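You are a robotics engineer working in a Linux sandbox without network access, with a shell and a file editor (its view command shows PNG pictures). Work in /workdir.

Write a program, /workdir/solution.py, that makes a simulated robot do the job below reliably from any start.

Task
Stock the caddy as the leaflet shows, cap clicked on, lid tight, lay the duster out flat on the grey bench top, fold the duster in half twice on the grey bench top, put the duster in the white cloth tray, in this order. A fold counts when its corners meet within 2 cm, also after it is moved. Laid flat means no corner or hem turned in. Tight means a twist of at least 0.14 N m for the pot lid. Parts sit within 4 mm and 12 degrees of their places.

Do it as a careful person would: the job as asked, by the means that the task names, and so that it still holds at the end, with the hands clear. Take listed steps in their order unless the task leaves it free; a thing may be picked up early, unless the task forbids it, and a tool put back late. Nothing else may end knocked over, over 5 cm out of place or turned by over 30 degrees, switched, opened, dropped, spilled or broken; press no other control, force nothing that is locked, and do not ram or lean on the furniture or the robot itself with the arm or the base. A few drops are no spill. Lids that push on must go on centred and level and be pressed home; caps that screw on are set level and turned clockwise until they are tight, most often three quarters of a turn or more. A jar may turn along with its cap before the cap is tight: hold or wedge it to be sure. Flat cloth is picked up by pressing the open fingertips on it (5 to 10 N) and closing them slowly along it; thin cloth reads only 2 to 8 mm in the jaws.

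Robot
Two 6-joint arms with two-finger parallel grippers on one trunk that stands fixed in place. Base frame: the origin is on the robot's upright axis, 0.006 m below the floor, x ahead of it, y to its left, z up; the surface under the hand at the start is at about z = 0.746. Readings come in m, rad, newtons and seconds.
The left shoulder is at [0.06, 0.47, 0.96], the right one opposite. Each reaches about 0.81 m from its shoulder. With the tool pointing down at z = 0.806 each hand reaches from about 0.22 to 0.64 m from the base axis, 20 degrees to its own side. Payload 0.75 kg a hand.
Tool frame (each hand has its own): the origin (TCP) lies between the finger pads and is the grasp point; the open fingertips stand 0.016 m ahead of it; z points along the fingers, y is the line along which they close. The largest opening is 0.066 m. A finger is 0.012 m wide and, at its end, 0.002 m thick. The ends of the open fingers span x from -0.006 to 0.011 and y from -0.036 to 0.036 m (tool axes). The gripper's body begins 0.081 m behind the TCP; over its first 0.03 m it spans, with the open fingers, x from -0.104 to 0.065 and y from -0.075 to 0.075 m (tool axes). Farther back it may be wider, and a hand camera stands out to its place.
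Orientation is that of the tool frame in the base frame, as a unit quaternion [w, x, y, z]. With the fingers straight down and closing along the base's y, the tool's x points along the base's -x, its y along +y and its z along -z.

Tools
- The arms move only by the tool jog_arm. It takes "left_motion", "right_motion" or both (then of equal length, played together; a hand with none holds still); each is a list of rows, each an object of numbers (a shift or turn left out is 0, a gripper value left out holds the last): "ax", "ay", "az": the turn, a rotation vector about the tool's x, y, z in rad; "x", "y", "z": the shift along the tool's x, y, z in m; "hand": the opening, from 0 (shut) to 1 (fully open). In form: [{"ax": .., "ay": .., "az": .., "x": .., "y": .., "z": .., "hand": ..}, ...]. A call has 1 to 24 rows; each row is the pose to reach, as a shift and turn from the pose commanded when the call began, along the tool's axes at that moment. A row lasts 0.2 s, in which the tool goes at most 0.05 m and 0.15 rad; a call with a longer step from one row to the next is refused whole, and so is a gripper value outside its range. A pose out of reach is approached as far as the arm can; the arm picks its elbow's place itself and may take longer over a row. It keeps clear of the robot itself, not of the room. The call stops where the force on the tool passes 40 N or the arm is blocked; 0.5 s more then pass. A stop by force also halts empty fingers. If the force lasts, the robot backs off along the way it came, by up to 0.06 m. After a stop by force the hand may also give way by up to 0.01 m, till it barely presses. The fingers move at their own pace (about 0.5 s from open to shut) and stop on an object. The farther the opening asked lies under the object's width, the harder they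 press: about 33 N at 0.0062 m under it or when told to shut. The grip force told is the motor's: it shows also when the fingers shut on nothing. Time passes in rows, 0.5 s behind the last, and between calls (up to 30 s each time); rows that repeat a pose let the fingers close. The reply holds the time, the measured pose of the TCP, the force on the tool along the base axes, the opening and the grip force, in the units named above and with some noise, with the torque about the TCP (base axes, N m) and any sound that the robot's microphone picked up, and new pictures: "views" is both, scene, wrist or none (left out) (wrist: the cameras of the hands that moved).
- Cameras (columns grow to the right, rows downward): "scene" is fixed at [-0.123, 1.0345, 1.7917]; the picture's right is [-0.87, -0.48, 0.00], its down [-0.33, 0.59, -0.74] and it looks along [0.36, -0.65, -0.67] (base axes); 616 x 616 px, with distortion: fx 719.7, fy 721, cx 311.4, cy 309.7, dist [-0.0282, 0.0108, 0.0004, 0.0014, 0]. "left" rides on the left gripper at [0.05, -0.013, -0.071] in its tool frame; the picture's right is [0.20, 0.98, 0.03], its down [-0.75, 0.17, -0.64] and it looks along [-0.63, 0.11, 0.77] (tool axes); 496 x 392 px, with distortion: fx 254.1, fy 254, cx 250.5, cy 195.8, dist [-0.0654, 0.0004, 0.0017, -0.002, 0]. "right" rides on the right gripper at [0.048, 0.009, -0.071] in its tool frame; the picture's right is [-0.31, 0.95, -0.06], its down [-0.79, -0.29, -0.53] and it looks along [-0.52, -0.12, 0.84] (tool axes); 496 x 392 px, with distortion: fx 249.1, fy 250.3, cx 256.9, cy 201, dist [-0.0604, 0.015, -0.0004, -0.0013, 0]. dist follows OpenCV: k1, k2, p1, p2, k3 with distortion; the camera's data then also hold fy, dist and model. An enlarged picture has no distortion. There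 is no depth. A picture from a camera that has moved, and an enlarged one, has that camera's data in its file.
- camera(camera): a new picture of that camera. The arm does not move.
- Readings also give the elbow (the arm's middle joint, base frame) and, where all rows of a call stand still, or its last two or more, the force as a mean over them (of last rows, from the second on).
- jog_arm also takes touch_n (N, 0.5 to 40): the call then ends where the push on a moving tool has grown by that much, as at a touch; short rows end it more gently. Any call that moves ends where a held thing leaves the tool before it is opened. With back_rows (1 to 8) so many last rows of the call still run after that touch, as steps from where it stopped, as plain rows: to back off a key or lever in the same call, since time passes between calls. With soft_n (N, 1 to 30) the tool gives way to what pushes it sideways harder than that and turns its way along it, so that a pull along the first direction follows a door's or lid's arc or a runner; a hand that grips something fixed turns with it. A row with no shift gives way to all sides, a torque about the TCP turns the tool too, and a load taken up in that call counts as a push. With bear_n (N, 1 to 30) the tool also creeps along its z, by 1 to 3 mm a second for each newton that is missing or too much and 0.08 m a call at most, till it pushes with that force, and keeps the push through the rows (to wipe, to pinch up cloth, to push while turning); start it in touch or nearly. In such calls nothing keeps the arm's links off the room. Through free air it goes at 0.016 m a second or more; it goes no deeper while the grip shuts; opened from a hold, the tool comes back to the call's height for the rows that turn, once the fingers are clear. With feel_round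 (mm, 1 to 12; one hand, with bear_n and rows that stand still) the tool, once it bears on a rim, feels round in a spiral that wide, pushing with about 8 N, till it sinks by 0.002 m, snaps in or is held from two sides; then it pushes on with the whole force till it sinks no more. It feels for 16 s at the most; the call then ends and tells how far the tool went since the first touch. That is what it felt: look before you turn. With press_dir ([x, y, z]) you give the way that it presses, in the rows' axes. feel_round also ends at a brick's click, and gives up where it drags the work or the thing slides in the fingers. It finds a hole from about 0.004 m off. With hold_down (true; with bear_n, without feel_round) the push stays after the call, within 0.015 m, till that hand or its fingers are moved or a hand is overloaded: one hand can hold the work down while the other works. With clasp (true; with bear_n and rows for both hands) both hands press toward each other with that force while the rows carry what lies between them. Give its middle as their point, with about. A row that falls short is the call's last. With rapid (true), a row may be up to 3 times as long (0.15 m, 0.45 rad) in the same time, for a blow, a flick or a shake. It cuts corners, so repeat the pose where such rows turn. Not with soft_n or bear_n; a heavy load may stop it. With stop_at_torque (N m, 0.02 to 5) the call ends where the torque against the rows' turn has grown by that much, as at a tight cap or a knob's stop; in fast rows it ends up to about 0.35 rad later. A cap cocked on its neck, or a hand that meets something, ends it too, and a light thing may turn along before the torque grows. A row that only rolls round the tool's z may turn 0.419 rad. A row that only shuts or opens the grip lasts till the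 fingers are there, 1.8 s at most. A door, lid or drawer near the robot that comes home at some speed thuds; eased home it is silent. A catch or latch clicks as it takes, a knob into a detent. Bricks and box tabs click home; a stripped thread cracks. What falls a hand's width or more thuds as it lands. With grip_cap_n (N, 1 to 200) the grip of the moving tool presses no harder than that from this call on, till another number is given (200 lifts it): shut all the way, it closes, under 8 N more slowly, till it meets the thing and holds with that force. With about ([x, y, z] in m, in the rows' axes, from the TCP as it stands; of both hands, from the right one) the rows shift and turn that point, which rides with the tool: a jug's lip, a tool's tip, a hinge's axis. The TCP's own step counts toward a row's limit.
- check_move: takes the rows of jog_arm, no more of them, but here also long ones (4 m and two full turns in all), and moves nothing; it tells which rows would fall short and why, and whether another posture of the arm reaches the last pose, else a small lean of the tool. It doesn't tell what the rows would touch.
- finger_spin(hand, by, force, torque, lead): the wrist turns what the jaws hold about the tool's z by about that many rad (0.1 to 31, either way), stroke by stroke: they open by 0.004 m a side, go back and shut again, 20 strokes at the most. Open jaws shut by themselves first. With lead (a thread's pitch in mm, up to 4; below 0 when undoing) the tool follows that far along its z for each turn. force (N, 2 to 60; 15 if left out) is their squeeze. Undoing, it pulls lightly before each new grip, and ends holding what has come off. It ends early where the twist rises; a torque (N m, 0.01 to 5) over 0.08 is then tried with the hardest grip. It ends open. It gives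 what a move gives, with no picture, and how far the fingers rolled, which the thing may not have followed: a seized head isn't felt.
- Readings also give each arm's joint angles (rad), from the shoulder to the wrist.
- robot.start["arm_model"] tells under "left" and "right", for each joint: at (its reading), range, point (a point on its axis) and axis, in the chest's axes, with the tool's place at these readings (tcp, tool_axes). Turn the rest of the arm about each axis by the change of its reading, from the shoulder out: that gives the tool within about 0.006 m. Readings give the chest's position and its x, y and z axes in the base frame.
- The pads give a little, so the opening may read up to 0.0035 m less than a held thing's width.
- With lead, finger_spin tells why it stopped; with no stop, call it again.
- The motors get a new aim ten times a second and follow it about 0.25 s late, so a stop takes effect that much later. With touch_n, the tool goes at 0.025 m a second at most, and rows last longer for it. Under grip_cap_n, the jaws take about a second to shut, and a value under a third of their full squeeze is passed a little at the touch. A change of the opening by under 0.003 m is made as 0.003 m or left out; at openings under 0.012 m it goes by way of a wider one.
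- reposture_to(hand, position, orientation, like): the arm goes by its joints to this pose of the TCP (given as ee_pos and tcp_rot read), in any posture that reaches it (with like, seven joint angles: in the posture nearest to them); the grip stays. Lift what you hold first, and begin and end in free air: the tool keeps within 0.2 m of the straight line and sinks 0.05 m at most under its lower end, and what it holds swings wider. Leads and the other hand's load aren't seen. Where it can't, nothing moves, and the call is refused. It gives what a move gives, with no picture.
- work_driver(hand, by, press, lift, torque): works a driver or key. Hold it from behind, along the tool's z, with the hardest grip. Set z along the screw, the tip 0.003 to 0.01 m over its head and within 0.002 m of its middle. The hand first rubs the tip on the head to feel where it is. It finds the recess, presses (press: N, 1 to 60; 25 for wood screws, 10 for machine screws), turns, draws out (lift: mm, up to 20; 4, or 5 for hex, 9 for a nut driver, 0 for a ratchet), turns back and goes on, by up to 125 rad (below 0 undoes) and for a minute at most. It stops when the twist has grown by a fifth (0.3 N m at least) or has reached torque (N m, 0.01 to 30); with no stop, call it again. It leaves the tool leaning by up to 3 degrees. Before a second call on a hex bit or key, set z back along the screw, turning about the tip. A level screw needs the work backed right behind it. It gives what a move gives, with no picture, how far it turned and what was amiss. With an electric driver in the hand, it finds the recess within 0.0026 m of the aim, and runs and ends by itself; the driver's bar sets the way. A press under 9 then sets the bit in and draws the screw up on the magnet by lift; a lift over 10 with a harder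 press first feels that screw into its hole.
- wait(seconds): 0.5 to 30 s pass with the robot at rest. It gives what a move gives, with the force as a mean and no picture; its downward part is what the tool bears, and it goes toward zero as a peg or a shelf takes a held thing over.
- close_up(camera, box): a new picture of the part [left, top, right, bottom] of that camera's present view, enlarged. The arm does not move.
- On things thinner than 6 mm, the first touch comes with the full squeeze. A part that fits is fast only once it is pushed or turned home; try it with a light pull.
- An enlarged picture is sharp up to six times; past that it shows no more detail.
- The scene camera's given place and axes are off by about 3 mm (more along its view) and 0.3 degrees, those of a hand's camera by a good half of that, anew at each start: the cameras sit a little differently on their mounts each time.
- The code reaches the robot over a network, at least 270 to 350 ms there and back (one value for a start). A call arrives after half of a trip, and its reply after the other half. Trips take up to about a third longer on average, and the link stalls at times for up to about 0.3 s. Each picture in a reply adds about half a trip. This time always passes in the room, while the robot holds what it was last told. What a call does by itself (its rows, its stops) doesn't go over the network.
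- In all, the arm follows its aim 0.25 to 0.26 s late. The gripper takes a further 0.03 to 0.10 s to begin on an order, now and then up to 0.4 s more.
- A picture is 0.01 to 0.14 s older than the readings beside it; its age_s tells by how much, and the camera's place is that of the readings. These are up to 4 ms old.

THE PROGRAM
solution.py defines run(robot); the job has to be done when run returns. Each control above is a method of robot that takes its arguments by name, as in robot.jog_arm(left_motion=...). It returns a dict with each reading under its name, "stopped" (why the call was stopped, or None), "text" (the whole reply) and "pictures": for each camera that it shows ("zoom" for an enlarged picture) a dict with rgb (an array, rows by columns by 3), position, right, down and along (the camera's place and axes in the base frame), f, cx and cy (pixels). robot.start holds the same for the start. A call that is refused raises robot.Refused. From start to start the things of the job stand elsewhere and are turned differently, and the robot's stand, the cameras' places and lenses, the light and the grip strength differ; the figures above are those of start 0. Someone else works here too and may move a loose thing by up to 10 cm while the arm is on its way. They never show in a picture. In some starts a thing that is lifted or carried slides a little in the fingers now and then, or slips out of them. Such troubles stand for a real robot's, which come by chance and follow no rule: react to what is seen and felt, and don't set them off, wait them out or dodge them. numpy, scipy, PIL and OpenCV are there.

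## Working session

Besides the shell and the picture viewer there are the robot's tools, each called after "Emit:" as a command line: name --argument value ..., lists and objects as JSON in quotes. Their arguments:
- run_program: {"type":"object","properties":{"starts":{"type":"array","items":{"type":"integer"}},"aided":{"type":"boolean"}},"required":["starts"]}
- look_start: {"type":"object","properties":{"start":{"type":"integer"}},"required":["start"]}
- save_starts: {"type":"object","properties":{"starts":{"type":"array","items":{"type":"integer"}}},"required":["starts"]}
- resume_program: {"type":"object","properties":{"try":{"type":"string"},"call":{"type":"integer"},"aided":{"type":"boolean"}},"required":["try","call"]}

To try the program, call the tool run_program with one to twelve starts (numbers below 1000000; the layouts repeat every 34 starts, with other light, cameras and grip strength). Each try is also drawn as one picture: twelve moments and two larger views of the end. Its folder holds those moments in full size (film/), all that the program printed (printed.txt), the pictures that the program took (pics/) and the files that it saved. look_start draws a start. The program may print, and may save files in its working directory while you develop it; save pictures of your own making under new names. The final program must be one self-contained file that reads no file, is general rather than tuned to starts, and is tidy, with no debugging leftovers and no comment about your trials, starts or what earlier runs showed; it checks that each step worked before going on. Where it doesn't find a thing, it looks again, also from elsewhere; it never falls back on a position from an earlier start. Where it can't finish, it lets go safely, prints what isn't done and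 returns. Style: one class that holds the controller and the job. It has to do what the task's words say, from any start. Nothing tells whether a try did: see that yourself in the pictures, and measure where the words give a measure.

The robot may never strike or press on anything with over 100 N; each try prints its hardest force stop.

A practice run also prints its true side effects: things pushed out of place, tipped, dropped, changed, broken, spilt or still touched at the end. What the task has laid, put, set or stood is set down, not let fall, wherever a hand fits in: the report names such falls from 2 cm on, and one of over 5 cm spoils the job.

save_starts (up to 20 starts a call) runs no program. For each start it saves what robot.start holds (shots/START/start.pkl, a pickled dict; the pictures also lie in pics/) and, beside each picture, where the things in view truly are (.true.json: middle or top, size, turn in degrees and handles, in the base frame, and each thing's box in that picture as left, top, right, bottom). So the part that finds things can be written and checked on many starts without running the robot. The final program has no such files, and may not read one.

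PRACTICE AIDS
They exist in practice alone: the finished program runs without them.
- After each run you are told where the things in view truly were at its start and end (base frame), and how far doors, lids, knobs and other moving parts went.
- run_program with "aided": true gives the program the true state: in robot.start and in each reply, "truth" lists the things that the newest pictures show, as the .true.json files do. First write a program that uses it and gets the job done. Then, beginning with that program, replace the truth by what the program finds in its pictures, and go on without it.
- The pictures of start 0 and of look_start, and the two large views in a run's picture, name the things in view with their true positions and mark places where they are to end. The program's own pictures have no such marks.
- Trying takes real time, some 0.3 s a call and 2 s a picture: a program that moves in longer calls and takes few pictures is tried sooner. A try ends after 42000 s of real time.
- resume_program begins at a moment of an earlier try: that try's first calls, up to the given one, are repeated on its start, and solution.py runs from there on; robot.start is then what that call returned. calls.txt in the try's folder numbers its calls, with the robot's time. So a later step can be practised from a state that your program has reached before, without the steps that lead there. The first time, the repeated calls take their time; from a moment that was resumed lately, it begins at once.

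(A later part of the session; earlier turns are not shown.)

```bash
cd /workdir && cat src/60_stock.py; cat dev/harness.py dev/util.py
```

```text
    # ------------------------------------------------------------ planning holds

    def ease(self, hand, tool, width, skip, load=None, rises=(0.02, 0.045, 0.075)):
        """How good a pose is that is reached from above: the more, the better; None if it won't do."""
        q = self.posture(hand, tool)
        if joint_room(q) < 0 or carry(tool, hand_points(width))[:, 2].min() < self.level - 0.003:
            return None
        way = [q] + [self.posture(hand, shifted(tool, rise * UP)) for rise in rises]
        gap = min(self.clearance(hand, p, width, (*skip, "bench", "duster"), load) for p in way)
        if gap < 0.001 or joint_room(way[-1]) < -0.02 or np.abs(way[-1] - q).max() > 0.8:
            return None
        return min(gap, 0.015) * 50 + min(joint_room(q), 0.2) - 0.08 * (abs(q[3]) + abs(q[5]))

    def best_hold(self, hand, load):
        """The best tool pose that takes a thing with a given grip: (ease, pose) or None."""
        name, grip = load
        options = []
        for roll in np.arange(BARS[name][0] * 2 if name in BARS else 32):
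            roll *= np.pi / (BARS[name][0] if name in BARS else 16)
            tool = self.place[name] @ pose(about_z(roll), 0) @ inverse(grip)
            if abs(tool[2, 1]) < 0.25:
                ease = self.ease(hand, tool, 2 * RADIUS[name] + 0.014, (name, "rest"))
                options += [(ease - abs(tool[2, 1]), tool)] if ease is not None else []
        return max(options, key=lambda option: option[0], default=None)

    def best_placing(self, hand, load, goal, skip=()):
        """The best tool pose that gives a held thing a pose, turned about the upright at will."""
        name, grip = load
        options = []
        for yaw in np.arange(32) * np.pi / 16:
            tool = hinge(about_z(yaw), carry(goal, HEIGHT[name] / 2 * UP)) @ goal @ inverse(grip)
            ease = self.ease(hand, tool, 2 * RADIUS[name] + 0.008, skip, load)
            if ease is not None:
                options.append((ease + 0.2 * (name == "stone" and abs(np.sin(2 * yaw)) < 0.1), tool))
        return max(options, key=lambda option: option[0], default=None)

    def best_carry(self, hand, name, goal, skip, grips):
        """The first of some grips that suits both a thing's place and its goal: (grip, tool pose) or None."""
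        options = []
        for rank, grip in enumerate(grips):
            hold = self.best_hold(hand, (name, grip))
            placing = hold and (goal is None and (0.0,) or self.best_placing(hand, (name, grip), goal, skip))
            if placing:
                options.append((hold[0] + placing[0] - 0.12 * rank, grip, hold[1]))
            if len(options) == 2:
                break
        return max(options, key=lambda option: option[0])[1:] if options else None

    def seat(self, name, height=None):
        """A part's pose in the caddy, or at another height over it."""
        hole, home = SEATS[name][:2]
        return self.place["caddy"] @ pose(np.eye(3), [*HOLES[hole][:2], home if height is None else height])

    def free_spots(self, name, near):
        """Places on the bench with room for a thing and in easy reach of the stocking hand, the best first."""
        spots = self.work_area(0.02)
        room = np.min([distance_to(other, frame, spots + 0.008 * UP)
                       for other, frame in self.place.items() if other != name], 0)
        reach = length(flat(spots - SHOULDER[self.stocker]))
        cost = length(flat(spots - near)) - 4 * np.minimum(room, 0.08)
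        good = (room > 0.04) & (reach > 0.3) & (reach < 0.56) & (self.bench_margin(spots) > 0.06)
        return spots[good][np.argsort(cost[good])]

    def bench_margin(self, spots):
        return spots[:, 0] - 0.28

    # ------------------------------------------------------------ picking and placing

    def load_pose(self, hand):
        return self.tool(hand) @ self.held[hand][1]

    def holds(self, hand, name):
        return -0.007 < self.width(hand) - 2 * RADIUS[name] < 0.005

    def sight(self, hand, name):
        """Correct a thing's place by a close look from the hand; gives how far it was off."""
        guess, middle = self.place[name], HEIGHT[name] / 2 * UP
        if name in BARS:
            view = self.look(hand, self.extent(name, margin=0.012))
            score, frame = polish([view], outline_of(name), guess, [0.015, 0.04, 0.05, 0.003, 0.001, 0.003], middle)
            self.note('sight', name, score, self.miss(name, frame)); self.draw(view, outline_of(name), frame, name)  #D
        else:
            score, frame = self.confirm(name, hand, guess, 0.012)
        if score < 0.25:
            self.lost[name] = self.place.pop(name)[:3, 3]
            raise RuntimeError(f"the {name} is not where it was")
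        self.place[name] = frame
        return length(carry(frame, middle) - carry(guess, middle))

    def close_on(self, hand, name, frame):
        """Shut the jaws on a thing that has this pose, which they centre between them."""
        self.set_jaws(hand, 0.0)
        self.note('closed', hand, name, self.width(hand))  #D
        if not self.holds(hand, name):
            raise RuntimeError(f"the jaws missed the {name}")
        grip = inverse(self.tool(hand)) @ frame
        pinched = carry(grip, carry(inverse(grip), PADS) * UP)
        self.held[hand] = (name, shifted(hinge(swing(grip[:3, 2], grip[:3, 2] * [1, 0, 1]), pinched) @ grip,
                                         -pinched * EY))

    def pick(self, hand, name, grip, tool):
        width = min(2 * RADIUS[name] + 0.016, OPENING)
        rise = self.extent(name)[:, 2].max() - carry(tool, TIPS)[2] + 0.025
        self.travel(hand, self.posture(hand, shifted(tool, (rise + 0.01) * UP)), OPENING)
        self.sight(hand, name)
        hold = self.best_hold(hand, (name, grip))
        if not hold:
            raise RuntimeError(f"the {name} can't be taken this way")
        tool = hold[1]
        self.slide(hand, shifted(tool, (rise - 0.012) * UP), width=width)
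        if name not in BARS and self.sight(hand, name) > 0.004:
            raise RuntimeError(f"the {name} has moved")
        self.approach(hand, tool, (0.007,))
        self.slide(hand, tool, touching=True)
        self.note('pick', name, (self.tool(hand) - tool)[:3, 3] * 1000, 'lean', np.arccos(-tool[2, 2]))  #D
        self.lost[name] = self.place[name][:3, 3]
        self.close_on(hand, name, tool @ grip)
        del self.place[name]
        self.slide(hand, shifted(tool, 0.045 * UP))

    def set_down(self, hand, tool):
        """Set the load down at a tool pose and draw the hand back."""
        name = self.held[hand][0]
        self.travel(hand, self.posture(hand, shifted(tool, 0.045 * UP)))
        self.approach(hand, tool, (0.008,))
        self.slide(hand, shifted(tool, -0.003 * UP), 0.005, touching=True)
        self.place[name] = self.load_pose(hand)
        if name not in BARS:
            self.place[name] = pose(np.eye(3), flat(self.place[name][:3, 3]) + self.level * UP)
        self.let_go(hand)

    def let_go(self, hand):
        name = self.held[hand][0]
        rise = self.extent(name, self.load_pose(hand))[:, 2].max() - carry(self.tool(hand), TIPS)[2] + 0.035
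        self.set_jaws(hand, 2 * RADIUS[name] + 0.009)
        self.held[hand] = None
        self.slide(hand, shifted(self.tool(hand), rise * UP))

    def meeting(self, giver, grip):
        """Tool poses of giver and taker at which a bar passes into the taker's grip."""
        taker, (name, given) = OTHER[giver], self.held[giver]
        random, options = np.random.default_rng(0), []
        for _ in range(700):
            spot = np.array([random.uniform(0.34, 0.44), random.uniform(-0.1, 0.1), self.level + random.uniform(0.07, 0.22)])
            rotation = (about_z(SENSE[giver] * np.pi / 2 + random.uniform(-0.7, 0.7)) @ about_y(random.uniform(0.6, 1.1))
                        @ about_z(random.uniform(-0.6, 0.6)))
            frame = pose(rotation, spot - 0.06 * rotation[:, 2])
            sides = BARS[name][0]
            tools = {giver: min((frame @ pose(about_z(flip), 0) @ inverse(given) for flip in (0, np.pi)), key=lambda tool: tool[2, 2]),
                     taker: frame @ pose(about_z(random.integers(sides) * 2 * np.pi / sides), 0) @ inverse(grip)}
            postures = {hand: self.posture(hand, tools[hand]) for hand in HANDS}
            room = min(*map(joint_room, postures.values()), joint_room(self.posture(taker, shifted(tools[taker], 0.06 * frame[:3, 2]))))
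            if room > 0.1:
                first, second = (carry(tool, hand_points(0.03)[hand_points(0.03)[:, 2] < -0.03]) for tool in tools.values())
                gap = min(length(first[:, None] - second).min(), *(self.clearance(hand, postures[hand]) for hand in HANDS))
                options.append((min(room, 0.4) + 30 * min(gap, 0.04) - 2 * spot[2]
                                - 0.05 * sum(abs(q[3]) + abs(q[5]) for q in postures.values()), tools))
        if not options:
            raise RuntimeError("the hands can't meet")
        return max(options, key=lambda option: option[0])[1]

    def hand_over(self, giver):
        """Pass a bar that one hand holds across to the other, which takes it by its upper end."""
        taker, name = OTHER[giver], self.held[giver][0]
        grips = [grip_of(GRIP_AT[name], lean) for lean in LEANS]
        placings = [self.best_placing(taker, (name, grip), self.seat(name), ("caddy",)) for grip in grips]
        grip = grips[np.argmax([placing[0] - 0.1 * rank if placing else -9 for rank, placing in enumerate(placings)])]
        tools = self.meeting(giver, grip)
        relation = inverse(tools[giver] @ self.held[giver][1]) @ tools[taker]
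        self.travel(giver, self.posture(giver, tools[giver]))
        frame = self.load_pose(giver)
        start = shifted(frame @ relation, 0.06 * frame[:3, 2])
        self.follow({taker: self.route(taker, self.posture(taker, shifted(start, 0.04 * flat(frame[:3, 2]))))
                     + self.straight_path(taker, shifted(start, 0.04 * flat(frame[:3, 2])), start)}, {taker: 0.04})
        views = [self.look(hand, self.extent(name, frame, 0.01)) for hand in HANDS]
        score, seen = self.fit_bar(views, name, frame, [0.02, 0.05, 0.05, 0.002, 0.002, 0.003])
        self.note('meet', score, (inverse(frame) @ seen)[:3, 3] * 1000, np.degrees(turn_vector((inverse(frame) @ seen)[:3, :3])), self.miss(name, seen))  #D
        for view in views: self.draw(view, outline_of(name), seen, 'meet_' + name)  #D
        tool = (seen if score > 0.2 else frame) @ relation
        self.approach(taker, tool, (0.045, 0.012, 0.0), -frame[:3, 2])
        self.close_on(taker, name, tool @ grip)
        self.held[giver] = None
        self.set_jaws(giver, 0.034)
        self.slide(giver, self.tool(giver) @ pose(np.eye(3), -0.05 * UP))
        spine = self.arm_spine(taker, self.q[taker])[:, :3]
        self.follow({giver: self.route(giver, self.resting_posture(giver, self.caddy_corners(), spine))})

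    @staticmethod
    def fit_bar(views, name, guess, spread):
        """The pose of a held bar; the six-sided rod may be held by its flats or by its edges."""
        rolls = (0.0, np.pi / 6) if name == "rod" else (0.0,)
        return max((polish(views, outline_of(name), guess @ pose(about_z(roll), 0), spread, GRIP_AT[name] * UP)
                    for roll in rolls), key=lambda entry: entry[0])

    def fetch(self, name):
        """Take a part into the stocking hand, or else move it to where that can be done."""
        hand, skip = self.stocker, ("caddy", SEATS[name][0])
        if name in BARS:
            grips = [grip_of(LOW_GRIP_AT[name], lean) for lean in (1.57, 1.35, 1.8, -1.57)]
            plan = self.best_carry(OTHER[hand], name, None, skip, grips)
            if plan:
                self.pick(OTHER[hand], name, *plan)
                return self.hand_over(OTHER[hand])
        else:
            grips = [grip_of(GRIP_AT[name], lean) for lean in LEANS]
            plan = self.best_carry(hand, name, self.seat(name), skip, grips[:-1])
            if plan:
                return self.pick(hand, name, *plan)
        raise RuntimeError(f"the {name} is out of reach")

    # ------------------------------------------------------------ stocking

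    def check_load(self, hand):
        """Measure how a part sits in the hand, and where the caddy under it stands."""
        name = self.held[hand][0]
        points = np.vstack([self.extent(name, self.load_pose(hand), 0.008),
                            carry(self.seat(name, CADDY_SIZE[2]), box_corners((0.06, 0.06, 0)))])
        views = [self.look(hand, points), self.look("scene", points)]
        guess, pivot = self.load_pose(hand), GRIP_AT[name] * UP
        caddy, shares, _ = fit_pose(views[:1], caddy_outline, self.place["caddy"], [0, 0, 0.02, 0.004, 0.004, 0],
                                    (0.005, 0.003, 0.002, 0.001))
        spread = np.array([0.015, 0.05, 0.05 * (name in BARS), 0.002, 0.001, 0.003])
        score, frame = self.fit_bar(views, name, guess, spread)
        self.note('load', name, 'caddy', shares, (caddy - self.place["caddy"])[:3, 3] * 1000, 'polish', score, (frame - guess)[:3, 3] * 1000)  #D
        frame, found, _ = fit_pose(views, outline_of(name), frame, spread / 2, (0.0012, 0.0007), pivot)
        self.note('   fit', found, (frame - guess)[:3, 3] * 1000, np.degrees(turn_vector((inverse(guess) @ frame)[:3, :3])), self.miss(name, frame))  #D
        for view in views: self.draw(view, [outline_of(name), caddy_outline], [frame, caddy], 'held_' + name)  #D
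        self.place["caddy"] = caddy
        self.held[hand] = (name, inverse(self.tool(hand)) @ frame)

    def upright(self, hand, name):
        """The tool pose near the present one that has the load upright at its seat."""
        frame = self.load_pose(hand)
        return pose(swing(frame[:3, 2], UP) @ frame[:3, :3], self.seat(name)[:3, 3]) @ inverse(self.held[hand][1])

    def foot_height(self, hand):
        return self.load_pose(hand)[2, 3] - self.level

    def enter(self, hand, name, aside):
        """Lower a part past the rim, stirring it if it stands on that; gives whether it went in."""
        _, home, rim, _ = SEATS[name]
        tool = shifted(self.upright(hand, name), aside + (rim - home) * UP)
        self.approach(hand, tool, (0.007, 0.0035))
        self.note('over', (self.load_pose(hand) - self.seat(name, rim))[:3, 3] * 1000)  #D
        self.slide(hand, shifted(tool, -0.004 * UP), 0.003, touching=True)
        for radius in (0.0025, 0.0035, 0.0045, 0.006, 0.0):
            self.note('down', (self.load_pose(hand) - self.seat(name, rim))[:3, 3] * 1000, self.force(hand))  #D
            if self.foot_height(hand) < rim - 0.002:
                return True
            if radius:
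                self.stir(hand, radius)
        return False

    def fit_in(self, hand):
        """Bring the held part home in the caddy."""
        name = self.held[hand][0]
        hole, home, rim, clear = SEATS[name]
        placing = self.best_placing(hand, self.held[hand], self.seat(name), ("caddy", hole))
        if not placing:
            raise RuntimeError(f"the {name} can't be placed with this grip")
        self.travel(hand, self.posture(hand, shifted(placing[1], (clear - home + 0.03) * UP)))
        for attempt in range(7):
            self.slide(hand, shifted(self.upright(hand, name), (rim - home + 0.012 + 0.006 * (name == "cap")) * UP), 0.012)
            self.check_load(hand)
            if self.enter(hand, name, 0.002 * (attempt > 1) * heading(attempt * 2.4)):
                break
        else:
            raise RuntimeError(f"the {name} doesn't go in")
        for _ in range(5):
            before = self.foot_height(hand)
            self.slide(hand, shifted(self.upright(hand, name), max(before - home - 0.01, -0.002) * UP), 0.005, touching=True)
            self.note('sink', (self.load_pose(hand) - self.seat(name))[:3, 3] * 1000, self.force(hand))  #D
            if self.foot_height(hand) < home + 0.002:
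                break
            if self.foot_height(hand) > before - 0.002:
                self.stir(hand, 0.003)
        if name == "cap":
            for force in (10, 18, 24, 28):
                heard = self.push(hand, force)
                if "snap" in heard or "click" in heard:
                    break
        self.place[name] = self.seat(name)
        self.let_go(hand)

    def lid_stroke(self, hand):
        """Tool poses that turn the lid clockwise, as far and as upright as there is room for."""
        frame, options = self.seat("lid"), []
        way = bearing(frame[:3, 3] - SHOULDER[hand])
        for lean in (0.0, 0.15, 0.3, 0.45, 0.6, 0.75, 0.9):
            runs, last = [[]], None
            for yaw in np.arange(2.6, -2.6, -0.1):
                tool = pose(about_z(way + yaw), frame[:3, 3]) @ inverse(grip_of(0.008, lean))
                q = self.posture(hand, tool)
                if last is not None and np.abs(q - last).max() > 0.35:
                    runs.append([])
                if self.ease(hand, tool, 0.056, ("lid", "pot"), rises=(0.03,)) is None or q[1] > JOINT_HIGH[1] - 0.03:
                    runs.append([])
                else:
                    runs[-1].append(tool)
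                last = q
            stroke = max(runs, key=len)
            options.append((min(len(stroke), 16) - 10 * lean, stroke))
        stroke = max(options, key=lambda option: option[0])[1]
        return stroke[max(0, len(stroke) // 2 - 10):][:20]

    def tighten_lid(self, hand):
        stroke = self.lid_stroke(hand)
        self.note('stroke', len(stroke), np.arccos(-stroke[0][2, 2]))  #D
        self.travel(hand, self.posture(hand, shifted(stroke[0], 0.035 * UP)), 0.058)
        for count in range(6):
            self.approach(hand, stroke[0], (0.005, 0.0))
            self.set_jaws(hand, 0.0)
            path = [self.posture(hand, tool) for tool in [stroke[0]] * 4 + stroke]
            aims = self.lead(hand, path)
            forces = np.minimum(np.arange(1, len(path) + 1) * 3.0, self.lid_force[count])
            self.play({hand: aims + [self.strain(hand, q, force) for q, force in zip(path, forces)]})
            self.note('turned', self.force(hand), self.now[hand + '_moment'], self.width(hand), (self.tool(hand) - stroke[-1])[:3, 3] * 1000, (self.q[hand] - path[-1]) * 1000)  #D
            self.play({hand: [aims[-1]] * 2})
            self.set_jaws(hand, 0.058)
            self.look('scene', self.caddy_corners()); self.look(hand, self.extent('lid', margin=.03)); self.note([(self.true(n)['yaw'], self.true(n)['tilt'], self.true(n)['centre']) for n in ('lid', 'pot', 'caddy')])  #D
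            self.follow({hand: [self.posture(hand, shifted(tool, 0.01 * UP)) for tool in stroke[::-1]]})
        self.slide(hand, shifted(stroke[0], 0.05 * UP))
import pickle, time, os, traceback
np.set_printoptions(suppress=True, linewidth=220, precision=2)
TRUE = dict(caddy='care caddy', can='spray can', pot='grease pot', oil='oil bottle', brush='wire brush', rod='brass rod', stone='polishing stone', cap='can cap', lid='pot lid', duster='duster', tray='white cloth tray', rest='tool rest', bench='grey bench top', leaflet='leaflet')
class Dev(Job):
    def __init__(self, robot, state=None):
        self.log = []; self.n = 0; self.truth = {t['name']: t for t in robot.start.get('truth', [])}; self.t0 = time.time()
        if state is None: Job.__init__(self, robot)
        else:
            self.__dict__.update(pickle.load(open(state, 'rb'))); self.robot = robot; self.now.update(robot.start); self.__dict__.setdefault('going', {h: np.zeros(6) for h in HANDS}); self.__dict__.setdefault('lost', {}); self.stocker = 'left'
    def call(self, control, **k):
        t = time.time(); aim = {h: self.aim[h].copy() for h in HANDS}
        r = Job.call(self, control, **k); self.n += 1
        self.truth.update({t['name']: t for t in r.get('truth', [])})
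        e = dict(n=self.n, control=control, args=k, reply={a: b for a, b in r.items() if a != 'pictures'}, real=time.time() - t, aim=aim, tool={h: self.tool(h) for h in HANDS}, q=dict(self.q))
        if 'camera' in k: e['frame'] = self.camera_frame(k['camera']); e['grey'] = self.grey[k['camera']]
        self.log.append(e)
        extra = [l for l in r['text'].split('\n') if not l.startswith(('time', 'left_', 'right_', 'chest', 'left joints', 'right joints')) and 'of its own' not in l and l.strip() not in ('', 'taken')]
        if extra or r['stopped']: self.note('   >>', control, r['stopped'], '|', ' / '.join(extra))
        return r
    def note(self, *a):
        with open('notes.txt', 'a') as f: print(f"[{self.n} {self.now.get('time')}]", *[round(float(x), 4) if isinstance(x, (float, np.floating)) else x for x in a], file=f)
    def mark(self, name):
        d = {k: v for k, v in self.__dict__.items() if k not in ('robot', 'log', 't0')}; d['now'] = {k: v for k, v in self.now.items() if k != 'pictures'}
        pickle.dump(d, open(f'state_{self.n}_{name}.pkl', 'wb')); self.note('MARK', name, 'real', round(time.time() - self.t0), 'cpu', round(time.process_time()))
    def true(self, name):
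        t = self.truth.get(TRUE[name]) or self.truth.get('cloth tray' if name == 'tray' else '')
        return t
    def adopt_truth(self, names=('can','pot','oil','cap','lid','tray','rest','leaflet')):
        c = self.true('caddy'); self.off = self.place['caddy'][:3, 3] - (np.array(c['centre']) - [0, 0, .015])
        for n in names:
            t = self.truth.get('cloth tray') if n == 'tray' else self.true(n)
            if t is None: continue
            p = np.array(t['centre']) + self.off; p[2] = self.level; R = about_z(np.radians(t.get('yaw', 0)))
            if n == 'leaflet': p = p - R @ [0, .085, 0]
            self.place[n] = pose(R, p)
    def to_true(self):
        c = self.caddy0; return pose(about_z(np.radians(c[0]['yaw'])), np.array(c[0]['centre']) - [0, 0, .015]) @ inverse(c[1])
    def miss(self, name, frame):
        if not hasattr(self, 'caddy0'): self.caddy0 = (self.true('caddy'), self.place['caddy'])
        t = self.truth.get('cloth tray') if name == 'tray' else self.true(name)
        if not t or not self.caddy0[0]: return ''
        c = np.array(t['centre']); mine = carry(self.to_true(), self.extent(name, frame).mean(0))
        return 'vs truth', ((mine - c) * 1000).round(1).tolist(), t.get('yaw'), t.get('tilt')
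    def draw(self, view, outline, frame, tag):
        im = (view['image'] * 150).clip(0, 255).astype(np.uint8)[..., ::-1].copy()
        for o, f in zip(*((outline, frame) if isinstance(outline, list) else ([outline], [frame]))):
            for e in o(carry(inverse(f), view['eye'])):
                for p in project(view, carry(f, e[0])): cv2.circle(im, tuple(int(v) for v in np.clip(p, -9, 9999) + .5), 1, (255, 0, 255), -1)
        cv2.imwrite(f'fit_{self.n:03d}_{len(os.listdir(".")):03d}_{tag}.jpg', im)
    def done(self): pickle.dump(self.log, open('log.pkl', 'wb'))
def run(robot):
    job = Dev(robot, globals().get('STATE'))
    try: experiment(job)
    except Exception: job.note(traceback.format_exc()); print(traceback.format_exc()[-600:])
    finally: job.done()
import sys,glob,json,pickle;sys.path[:0]=['/workdir/dev','/workdir/tmp']
from lib import *
from mont import mont
def views(run):
    """call number -> (view loader, log entry)"""
    run=sorted(glob.glob(f'/workdir/runs/{run}*'),key=len)[0];log=pickle.load(open(run+'/log.pkl','rb'))
    fs=sorted(glob.glob(run+'/pics/*.png'),key=lambda f:int(f.split('/')[-1].split('_')[0]));ls=[l for l in log if l['control'] in('camera','close_up')]
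    fs=fs[len(fs)-len(ls):]
    return {l['n']:(f,l) for f,l in zip(fs,ls)}
def load(e):
    f,l=e;p=json.load(open(f[:-3]+'json'));p['rgb']=cv2.imread(f)[...,::-1];return make_view(p,l['frame'],l['grey'])
def state(run,name=''):
    run=sorted(glob.glob(f'/workdir/runs/{run}*'),key=len)[0];f=sorted(glob.glob(f'{run}/state_*{name}.pkl'),key=lambda f:int(f.split('state_')[1].split('_')[0]))[-1]
    j=Dev.__new__(Dev);j.__dict__.update(pickle.load(open(f,'rb')));j.note=print;return j
def bgr(im): return (im*150).clip(0,255).astype(np.uint8)[...,::-1].copy()
def topdown(v,c,half=.25,cell=.001): return bgr(sample(v['image'],project(v,level_grid(np.array(c),half,cell)[::-1,::-1].transpose(1,0,2))))
```

```bash
cd /workdir && cat tmp/x8.py tmp/x9.py tmp/last.sh; ls tmp | head -100; ls runs
```

```text
STATE='/workdir/runs/015_start1/state_122_row.pkl'
def experiment(j):
    h='left';j.call('wait',seconds=.5);j.grey['right']=j.grey['right']*[.86,.8,.86];j.lid_force=[5,5,5,5,12,18]
    for n in ('cap','lid'): j.fetch(n);j.fit_in(h);j.mark(n)
    j.tighten_lid(h);j.mark('tight')
    j.find_bars(list(BARS),j.place['rest'][:3,3])
    for n in BARS: j.fetch(n);j.mark('has_'+n);j.fit_in(h);j.mark(n)
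STATE='/workdir/runs/019_start1/state_225_tight.pkl'
def experiment(j):
    h='left';j.call('wait',seconds=.5)
    F=j.seat('lid');way=bearing(F[:3,3]-SHOULDER[h]);piv=j.seat('pot',.018)[:3,3]
    for lean,fs in ((0,((1,.12,.2),(1,.17,.2),(1,-.17,.2),(1,.22,.2),(1,.28,.25))),(.5,((1,.2,.25),(1,-.2,.25))),(0,((1,.34,.5),))):
      stroke=[pose(about_z(way+y),F[:3,3])@inverse(grip_of(.008,lean)) for y in np.arange(.8,0.0,-.05)]
      j.travel(h,j.posture(h,shifted(stroke[0],.035*UP)),.058)
      for f,tilt,tq in fs:
        j.approach(h,stroke[0],(.005,0));j.set_jaws(h,0)
        W=lambda t,k=1:shifted(hinge(turn(unit(flat(t[:3,0]))*tilt*k),piv)@t,.022*abs(tilt*k)*.8*UP)
        ks=(.25,.5,.75,1,1);path=[j.posture(h,W(stroke[0],k)) for k in ks]
        j.play({h:j.lead(h,path)+[j.strain(h,q,f*k) for q,k in zip(path,ks)]});j.note('wedged',f,tilt,tq,j.force(h),j.now['left_moment'],j.width(h),j.now['left_grasp_force'])
        path=[j.posture(h,W(t)) for t in stroke];aims=j.lead(h,path);T0=j.tool(h)
        r=j.play({h:aims+[j.strain(h,q,f) for q in path]},stop_at_torque=tq)
        j.note('turned',j.force(h),j.now['left_moment'],j.width(h),turn_vector(j.tool(h)[:3,:3]@T0[:3,:3].T))
        j.look(h,j.extent('lid',margin=.03));j.note([(j.true(n)['yaw'],j.true(n)['tilt'],j.true(n)['centre']) for n in ('lid','pot','caddy')])
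        j.set_jaws(h,.058)
        j.look(h,j.extent('lid',margin=.03));j.note('REL',(j.true('lid')['yaw']-j.true('pot')['yaw'])%360-360,(carry(j.tool(h),TIPS)-F[:3,3])*1000)
        j.slide(h,shifted(stroke[0],.012*UP))
      j.slide(h,shifted(stroke[0],.05*UP))
#!/bin/bash
# usage: last.sh COLS SIZE N [run]
d=${4:-$(ls -d /workdir/runs/* | tail -1)}; echo $d; cut -c1-260 $d/notes.txt | grep -v '] calib '
python3 /workdir/tmp/mont.py /workdir/tmp/a.png $1 $2 $(ls $d/pics/*.png | sort -V | tail -$3)
a.png
b.png
b1.py
c0.py
cad.py
col.py
f1.py
jj.py
k.py
kin.py
lag.py
last.sh
m0.png
m1.png
m2.png
m3.png
mont.py
plot.py
pnp.py
pnp2.py
prof.py
s0.py
t.py
tab.py
x1.py
x2.py
x3.py
x4.py
x5.py
x5b.py
x6.py
x7.py
x8.py
x9.py
003_start3
004_start4
005_start1
005_start7
006_start3
007_start3
008_start29
008_start31
008_start8
009_start8
010_start8
011_start8
012_start8
013_start8
014_start8
015_start1
015_start18
015_start3
016_start1
017_start1
018_start1
019_start1
020_start1
021_start1
022_start1
```

View /workdir/start0/pics/000_scene.png

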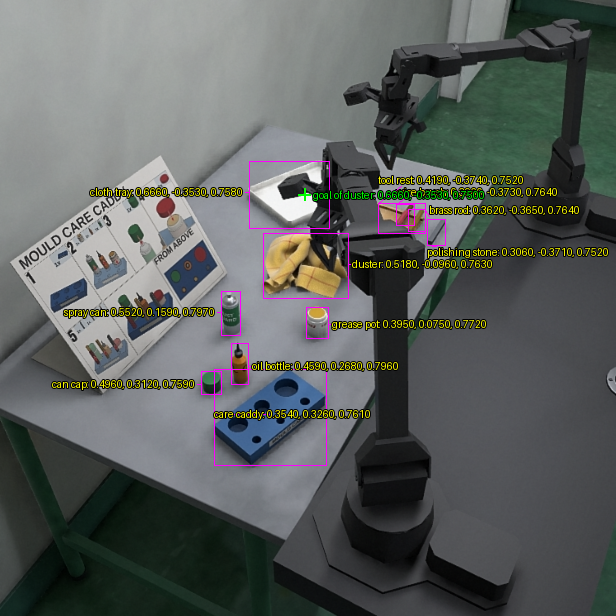

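```bash
cd /workdir && cat tmp/x7.py; echo ------; cat tmp/c0.py; echo -----; cat tmp/x6.py; echo ----; cat tmp/f1.py; echo ---; cat tmp/tab.py; ls shots | tr '\n' ' '; cat shots/0/pics/*scene.true.json | head -c 3000
```

```text
def experiment(j):
    h='left';np.set_printoptions(formatter={'float':lambda x:f'{x:5.1f}'})
    for mode in ('translate','roll','j2','j5'):
        T=pose(pointing_down(-.3),SHOULDER[h]*[1,1,0]+.45*heading(-.3)+.95*UP)
        j.play({h:j.joint_path(h,j.aim[h],backward(h,shifted(T,.05*UP)))});j.play({h:j.joint_path(h,j.aim[h],backward(h,T),.012)})
        for k in range(10):
            q=j.q[h];a=j.aim[h];s=k<8
            if mode=='translate': b=backward(h,shifted(forward(h,a),-.002*UP*s))
            if mode=='roll': b=a+np.array([0,.004*s,0,0,0,.05])
            if mode=='j2': b=a+np.array([0,.004*s,0,0,0,0])
            if mode=='j5': b=a+np.array([.002*s,0,0,0,-.004*s,0])
            j.play({h:[b,b]});j.note(mode,(b-a)*1000,(j.q[h]-q)*1000)
------
def setup(j):
    c=(j.tool('left')[:3,3]+j.tool('right')[:3,3])/2; c=np.array([c[0]+.15,c[1],j.level])
    for cam in j.wide: j.balance(cam,c)
    j.find_caddy(); j.adopt_truth()
    for h in ('right','left'):
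        j.calibrate(h); j.adopt_truth()
        if h=='right': j.travel(h,j.resting_posture(h,away_from=j.caddy_corners()))
    j.mark('cal')
def tips(j,h): return carry(j.tool(h),TIPS)
def both(j,goals,step=.025,widths=None,**o):
    """goals: hand -> (R, tips)"""
    n=max(max(length(p-tips(j,h))/step,length(turn_vector(j.tool(h)[:3,:3].T@R))/.12) for h,(R,p) in goals.items())
    P={h:[between(pose(j.tool(h)[:3,:3],tips(j,h)),pose(R,p),s) for s in j.eased(n)] for h,(R,p) in goals.items()}
    return j.follow({h:[j.posture(h,j.within_reach(h,T[:3,:3],T[:3,3])) for T in P[h]] for h in P},widths,**o)
def snap(j,tag,c=None,r=.25,hh=.05):
    c=np.array(j.true('duster')['centre']) if c is None else c;c[2]=j.level
    j.look('scene',c+box_corners((2*r*.8,2*r*.8,hh)));d=j.true('duster')
    j.note(tag,((np.array(d['own_corners'])+j.off-[0,0,j.level])*1000).round().astype(int).tolist(),d.get('lies_open'),round(d['top_z']+j.off[2]-j.level,3),[j.width(h) for h in HANDS],round(time.time()-j.t0),{k:v for k,v in d.items() if k not in('name','centre','corners','own_corners','top_z','lies_open','box')})
    return np.array(d['own_corners'])+j.off
def pinch(j,G,w=.04,f=5):
    G={h:(j.within_reach(h,R,p,True)[:3,:3],p) for h,(R,p) in G.items()}
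    j.follow({h:j.route(h,j.posture(h,j.within_reach(h,R,p+.09*UP))) for h,(R,p) in G.items()},{h:w for h in G})
    both(j,{h:(R,p+.004*UP) for h,(R,p) in G.items()})
    j.play({h:[j.aim[h]]*14 for h in G},{h:np.r_[[w]*5,np.linspace(w,0,9)] for h in G},bear_n=f)
    j.play({h:[j.aim[h]] for h in G},{h:0 for h in G})
    for h in G: j.note('pinched',h,j.width(h),j.force(h),(tips(j,h)-G[h][1])*1000,'lean',np.degrees(np.arccos(-G[h][0][2,2])))
def park(j): j.follow({h:j.route(h,j.resting_posture(h,level_grid(np.array([.45,-.05,j.level]),.2,.05).reshape(-1,3))) for h in HANDS})
def L(j,p,z=0): return np.array([p[0],p[1],j.level+z])
def hold(j,x,z,d,step=.025,yaw=.7,y=-.05,**o): both(j,{h:(pointing_down(yaw*SENSE[h]),L(j,[x,y-SENSE[h]*d/2],z)) for h in HANDS},step,**o)
def span(j): return length(tips(j,'left')-tips(j,'right'))
def stretch(j,x,z,d0,yaw=.7):
    for d in np.arange(d0,.4,.012):
        hold(j,x,z,d,yaw=yaw);j.note('stretch',d,span(j),j.force('left'),j.force('right'))
        if span(j)<d-.007:break
    return span(j)
def press(j,G,W,depth=.005):
    G={h:(j.within_reach(h,R,p-.01*UP,True)[:3,:3],p) for h,(R,p) in G.items()}
    j.follow({h:j.route(h,j.posture(h,j.within_reach(h,R,p+.06*UP))) for h,(R,p) in G.items()},W)
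    both(j,{h:(R,p+.014*UP) for h,(R,p) in G.items()})
    j.play({h:j.lead(h,[j.posture(h,pose(R,p+z*UP-R@TIPS)) for z in (.008,.002,-depth)]) for h,(R,p) in G.items()})
    for h in G: j.note('pressed',h,j.force(h),(tips(j,h)-G[h][1])*1000,'lean',np.degrees(np.arccos(-G[h][0][2,2])))
    return G
def jaws(j,W,rate=.006):
    n=int(max(abs(w-j.width(h)) for h,w in W.items())/rate)+1
    j.play({h:[j.aim[h]]*n for h in W},{h:np.linspace(j.width(h),w,n+1)[1:] for h,w in W.items()});j.note('jaws',[j.width(h) for h in W],round(time.time()-j.t0))
def resync(j):
    j.call('wait',seconds=.5)
    for h in HANDS: j.lose_aim(h)
def jaw_rot(h,p,d):
    a=bearing(d)+np.pi/2;r=bearing(p-SHOULDER[h]);return pointing_down(r+wrap(2*(a-r))/2)
def sweep(j,G,out,w0,w1,z,n=8):
    W=np.linspace(w0,w1,n+1)[1:]
    j.play({h:j.lead(h,[j.posture(h,pose(R,p+out[h]*w/2+z*UP-R@TIPS)) for w in W]) for h,(R,p) in G.items()},{h:W for h in G})
def nip(j,P,out,w=.035,depth=.004):
    G=press(j,{h:(jaw_rot(h,p,out[h]),p+out[h]*w/2) for h,p in P.items()},{h:w for h in P},depth);G={h:(G[h][0],P[h]) for h in P}
    W=np.linspace(w,0,9)[1:]
    j.play({h:[backward(h,shifted(forward(h,j.aim[h]),out[h]*(v-w)/2)) for v in W] for h in P},{h:W for h in P})
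    j.play({h:[j.aim[h]] for h in P},{h:0 for h in P})
    for h in P: j.note('nip',h,j.width(h),(tips(j,h)-P[h])*1000);j.look(h,tips(j,h)+box_corners((.08,.08,.02)))
    return G
def arc(j,G,E,height,n=16):
    S=j.eased(n);A=S*np.pi;P={}
    for h,(R,p) in G.items():
        P[h]=[]
        for a in A:
            T=between(pose(R,p),pose(*E[h]),(1-np.cos(a))/4+a/np.pi/2);P[h].append(j.posture(h,j.within_reach(h,T[:3,:3],T[:3,3]+height*np.sin(a)*UP)))
    j.follow(P)
def letgo(j,E,out,w=.03):
    for h in E: j.look(h,tips(j,h)+box_corners((.08,.08,.02)));j.note('at',(tips(j,h)-E[h][1])*1000,j.width(h))
    sweep(j,E,out,0,w,0,4);both(j,{h:(R,p+out[h]*.04+.008*UP) for h,(R,p) in E.items()},.01);both(j,{h:(R,p+out[h]*.04+.08*UP) for h,(R,p) in E.items()})
def grab(j,G,w=.045,f=5):
    todo=dict(G);done={}
    for k in range(3):
        g=press(j,todo,{h:w for h in todo},.002)
        j.play({h:[j.aim[h]]*9 for h in g},{h:np.r_[w,w,np.linspace(w,0,7)] for h in g},bear_n=f)
        j.play({h:[j.aim[h]] for h in g},{h:0 for h in g})
        for h in g:
            j.note('grab',h,j.width(h),j.force(h),(tips(j,h)-g[h][1])*1000);j.look(h,tips(j,h)+box_corners((.1,.1,.02)));done[h]=g[h]
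            if j.width(h)>.0008: del todo[h]
        if not todo: break
        j.play({h:[j.aim[h]] for h in todo},{h:w for h in todo});w=min(.066,w+.01);f+=2
    return done
def drape(j,G,d,drop,extra=.03,tilt=0.):
    """lift, go against d by drop, come down along d"""
    both(j,{h:(R,p+(drop+.02)*UP) for h,(R,p) in G.items()},.02);snap(j,'hang',hh=.2)
    both(j,{h:(R,p+(drop+.0)*UP-d*(drop+extra)*.6) for h,(R,p) in G.items()},.02)
    E={h:(turn(np.cross(UP,d)*tilt)@R,p+.006*UP+d*(drop+extra)*.4) for h,(R,p) in G.items()}
    both(j,{h:(R,p-d*extra*.7+.01*UP) for h,(R,p) in E.items()},.015);both(j,E,.01)
    for h in E: j.look(h,tips(j,h)+box_corners((.1,.1,.02)))
    sweep(j,E,{h:d for h in E},0,.02,0,3);both(j,{h:(R,p+d*.02+.07*UP) for h,(R,p) in E.items()},.015)
    return E
-----
STATE='/workdir/runs/016_start1/state_153_cap.pkl'
def experiment(j):
    h='left';j.call('wait',seconds=.5)
    for parts in ((1,),(.5,1,1),(.25,.5,.75,1,1)):
      j.parts=parts
      for r,b,yaw,lean,pt in ((.5,-.1,0,0,.07),(.36,-.5,.8,0,.1),(.56,-.95,-.7,0,.02),(.62,-1.0,.5,.45,.05)):
        T=pose(pointing_down(b+yaw,lean),SHOULDER[h]*[1,1,0]+r*heading(b)+(j.level+.06)*UP);pt=-pt*T[2,:3]
        j.travel(h,j.posture(h,shifted(T,.06*UP)));j.slide(h,shifted(T,.014*UP),.012);E=[]
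        for z in (.011,.008,.006,.004,.002,0,-.002,-.004): E.append(j.inch(h,shifted(T,z*UP),pt)@about_z(b)*1000)
        j.note(len(parts),r,' '.join('%.1f,%.1f,%.1f'%tuple(e) for e in E),np.degrees(length(turn_vector(T[:3,:3].T@j.tool(h)[:3,:3]))).round(1))
    # stiffness: press the shut tips on the caddy's top
    p=carry(j.place['caddy'],[.027,-.032,.03]);T=pose(pointing_down(0),p-pointing_down(0)@TIPS)
    j.travel(h,j.posture(h,shifted(T,.12*UP)),0);j.slide(h,shifted(T,.004*UP));j.inch(h,T,TIPS);j.inch(h,T,TIPS);a=j.aim[h];q0=j.q[h];J=joint_rates(h,q0+j.zero[h],TIPS)
    for F in (5,10,20,28,10,0):
        j.play({h:[a-J[5]*F/STIFFNESS]*4});j.note('push',F,j.force(h),(carry(j.tool(h),TIPS)-p)*1000,(j.aim[h]-a-j.q[h]+q0)*1000,J[5])
    j.slide(h,shifted(T,.1*UP))
----
import sys;sys.path.insert(0,'/workdir')
from dev.util import *
import time
ims=[]
for i in range(34):
    st=pickle.load(open(f'shots/{i}/start.pkl','rb'))
    T={x['name']:x for x in json.load(open(f'shots/{i}/pics/000_scene.true.json'))['things']}
    class Rb: start=st
    j=Job(Rb);c=(j.tool('left')[:3,3]+j.tool('right')[:3,3])/2;lv=[x['foot_top_z'][0] for x in T.values() if 'foot_top_z' in x][0]
    j.balance('scene',np.array([c[0]+.15,c[1],lv]));v=make_view(st['pictures']['scene'],j.scene_frame,j.grey['scene']);s=f'{i:2d}';t0=time.time()
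    for n in sys.argv[1:]:
        big=n not in BANDS;cell=.008 if big else .004
        g=level_grid(np.array([.48,0,lv]),.8,cell).reshape(-1,3);g=g[(abs(g[:,0]-.48)<.33)];g=g[in_picture(v,project(v,g))]
        yaws=[0] if not big else np.arange(-1.9,-.6,.1) if n=='leaflet' else np.arange(0,np.pi,np.pi/24)
        r=likely_poses(v,outline_of(n),g,yaws,.008 if big else .003)
        t=T.get('cloth tray' if n=='tray' else TRUE[n])
        if t is None: s+=f' {n} ({r[0][0]:.2f})';continue
        p=np.array(t['centre'])
        if n=='leaflet':p=p-about_z(np.radians(t['yaw']))@[0,.09,0]
        d=[length(flat(f[:3,3]-p)) for _,f in r];k=int(np.argmin(d))
        s+=f' {n} {r[k][0]:.2f}/{r[k==0][0]:.2f} {d[k]*1000:.0f}'+(f' RANK{k}' if k else '')
        if big: s+=f" y{np.degrees(wrap(2*(bearing(r[k][1][:,0])-np.radians(t['yaw'])))/2):.0f}"
    print(s,round(time.time()-t0,1))
---
import json,glob,numpy as np
rows={}
for i in range(34):
    d={}
    for c in ('scene','left','right'):
        t=json.load(open(f'shots/{i}/pics/000_{c}.true.json'))['things']
        d.update({x['name']:x for x in t})
    s=f'{i:2d} '
    z0=d['care caddy']['foot_top_z'][0]
    for n,k in [('care caddy','cad'),('spray can','can'),('grease pot','pot'),('oil bottle','oil'),('can cap','cap'),('pot lid','lid'),('wire brush','br'),('brass rod','rod'),('polishing stone','st'),('duster','du'),('cloth tray','tray'),('tool rest','rest')]:
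        x=d.get(n)
        if x is None: s+=f'{k}:-- '; continue
        c=x['centre']; s+=f"{k} {c[0]*100:.0f},{c[1]*100:.0f}"
        if k in('cad','tray','rest'): s+=f"@{x['yaw']:.0f}"
        if k in('br','rod','st'): s+=f"z{(c[2]-z0)*1000:.0f}"
        s+=' '
    b=d.get('grey bench top'); s+=f"z0 {z0} "+(f"B {b['top'][:2]} {b['yaw']}" if b else '')
    print(s)
    for n,x in d.items(): rows.setdefault(n,set()).add(tuple(x.get('size',[])))
for n in rows: print(n,rows[n])
for i in range(34):
    c=json.load(open(f'shots/{i}/pics/000_scene.json')); print(i,np.round(c['position'],2),round(c['f']),end=' | ')
0 1 10 11 12 13 14 15 16 17 18 19 2 20 21 22 23 24 25 26 27 28 29 3 30 31 32 33 4 5 6 7 8 9 {"time_s": 0.0, "things": [{"name": "care caddy", "centre": [0.354, 0.326, 0.761], "size": [0.19, 0.096, 0.03], "yaw": -105.0, "tilt": 0, "foot_top_z": [0.746, 0.776], "box": [214, 369, 326, 465]}, {"name": "spray can", "centre": [0.552, 0.159, 0.797], "size": [0.035, 0.035, 0.101], "yaw": -88.0, "tilt": 0, "foot_top_z": [0.746, 0.847], "box": [221, 291, 240, 335]}, {"name": "grease pot", "centre": [0.395, 0.075, 0.772], "size": [0.044, 0.044, 0.052], "yaw": 38.0, "tilt": 0, "foot_top_z": [0.746, 0.798], "box": [306, 307, 328, 338]}, {"name": "oil bottle", "centre": [0.459, 0.268, 0.796], "size": [0.028, 0.028, 0.1], "yaw": -142.0, "tilt": 0, "foot_top_z": [0.746, 0.846], "box": [231, 343, 248, 384]}, {"name": "wire brush", "centre": [0.396, -0.373, 0.764], "size": [0.014, 0.014, 0.112], "yaw": 88.0, "tilt": 91, "foot_top_z": [0.756, 0.773], "box": [396, 204, 414, 225]}, {"name": "brass rod", "centre": [0.362, -0.365, 0.764], "size": [0.012, 0.014, 0.11], "yaw": -41.0, "tilt": 90, "foot_top_z": [0.758, 0.77], "box": [408, 209, 425, 231]}, {"name": "polishing stone", "centre":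 [0.306, -0.371, 0.752], "size": [0.012, 0.012, 0.1], "yaw": 27.0, "tilt": 90, "foot_top_z": [0.746, 0.758], "box": [427, 219, 445, 245]}, {"name": "can cap", "centre": [0.496, 0.312, 0.759], "size": [0.035, 0.035, 0.027], "yaw": -177.0, "tilt": 0, "foot_top_z": [0.746, 0.773], "box": [201, 371, 221, 394]}, {"name": "pot lid", "centre": [0.374, -0.134, 0.752], "size": [0.047, 0.047, 0.012], "yaw": 75.0, "tilt": 0, "foot_top_z": [0.746, 0.758]}, {"name": "duster", "centre": [0.518, -0.096, 0.763], "corners": [[0.632, -0.139, 0.752], [0.544, 0.026, 0.747], [0.414, -0.033, 0.747], [0.446, -0.16, 0.763]], "top_z": 0.806, "own_corners": [[0.414, -0.033, 0.747], [0.446, -0.16, 0.763], [0.577, -0.097, 0.747], [0.544, 0.026, 0.747]], "lies_open": 0.3, "box": [263, 233, 348, 298]}, {"name": "grey bench top", "top": [0.581, -0.058, 0.746], "size": [1.18, 0.68], "yaw": -87.0}, {"name": "white cloth tray", "top": [0.666, -0.353, 0.75], "size": [0.234, 0.184], "yaw": -114.0}, {"name": "tool rest", "centre": [0.419, -0.374, 0.752], "size": [0.08, 0.13, 0.012], "yaw": -91.0, "tilt": 0, "foot_top_z": [0.746, 0.758], "box": [378, 203, 425, 233]}, {"name": "cloth tray", "centre": [0.666, -0.353, 0.758], "size": [0.24, 0.19, 0.025], "yaw": -114.0, "tilt": 0, "foot_top_z": [0.746, 0.771], "box": [249, 161, 329, 228]}]}
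```

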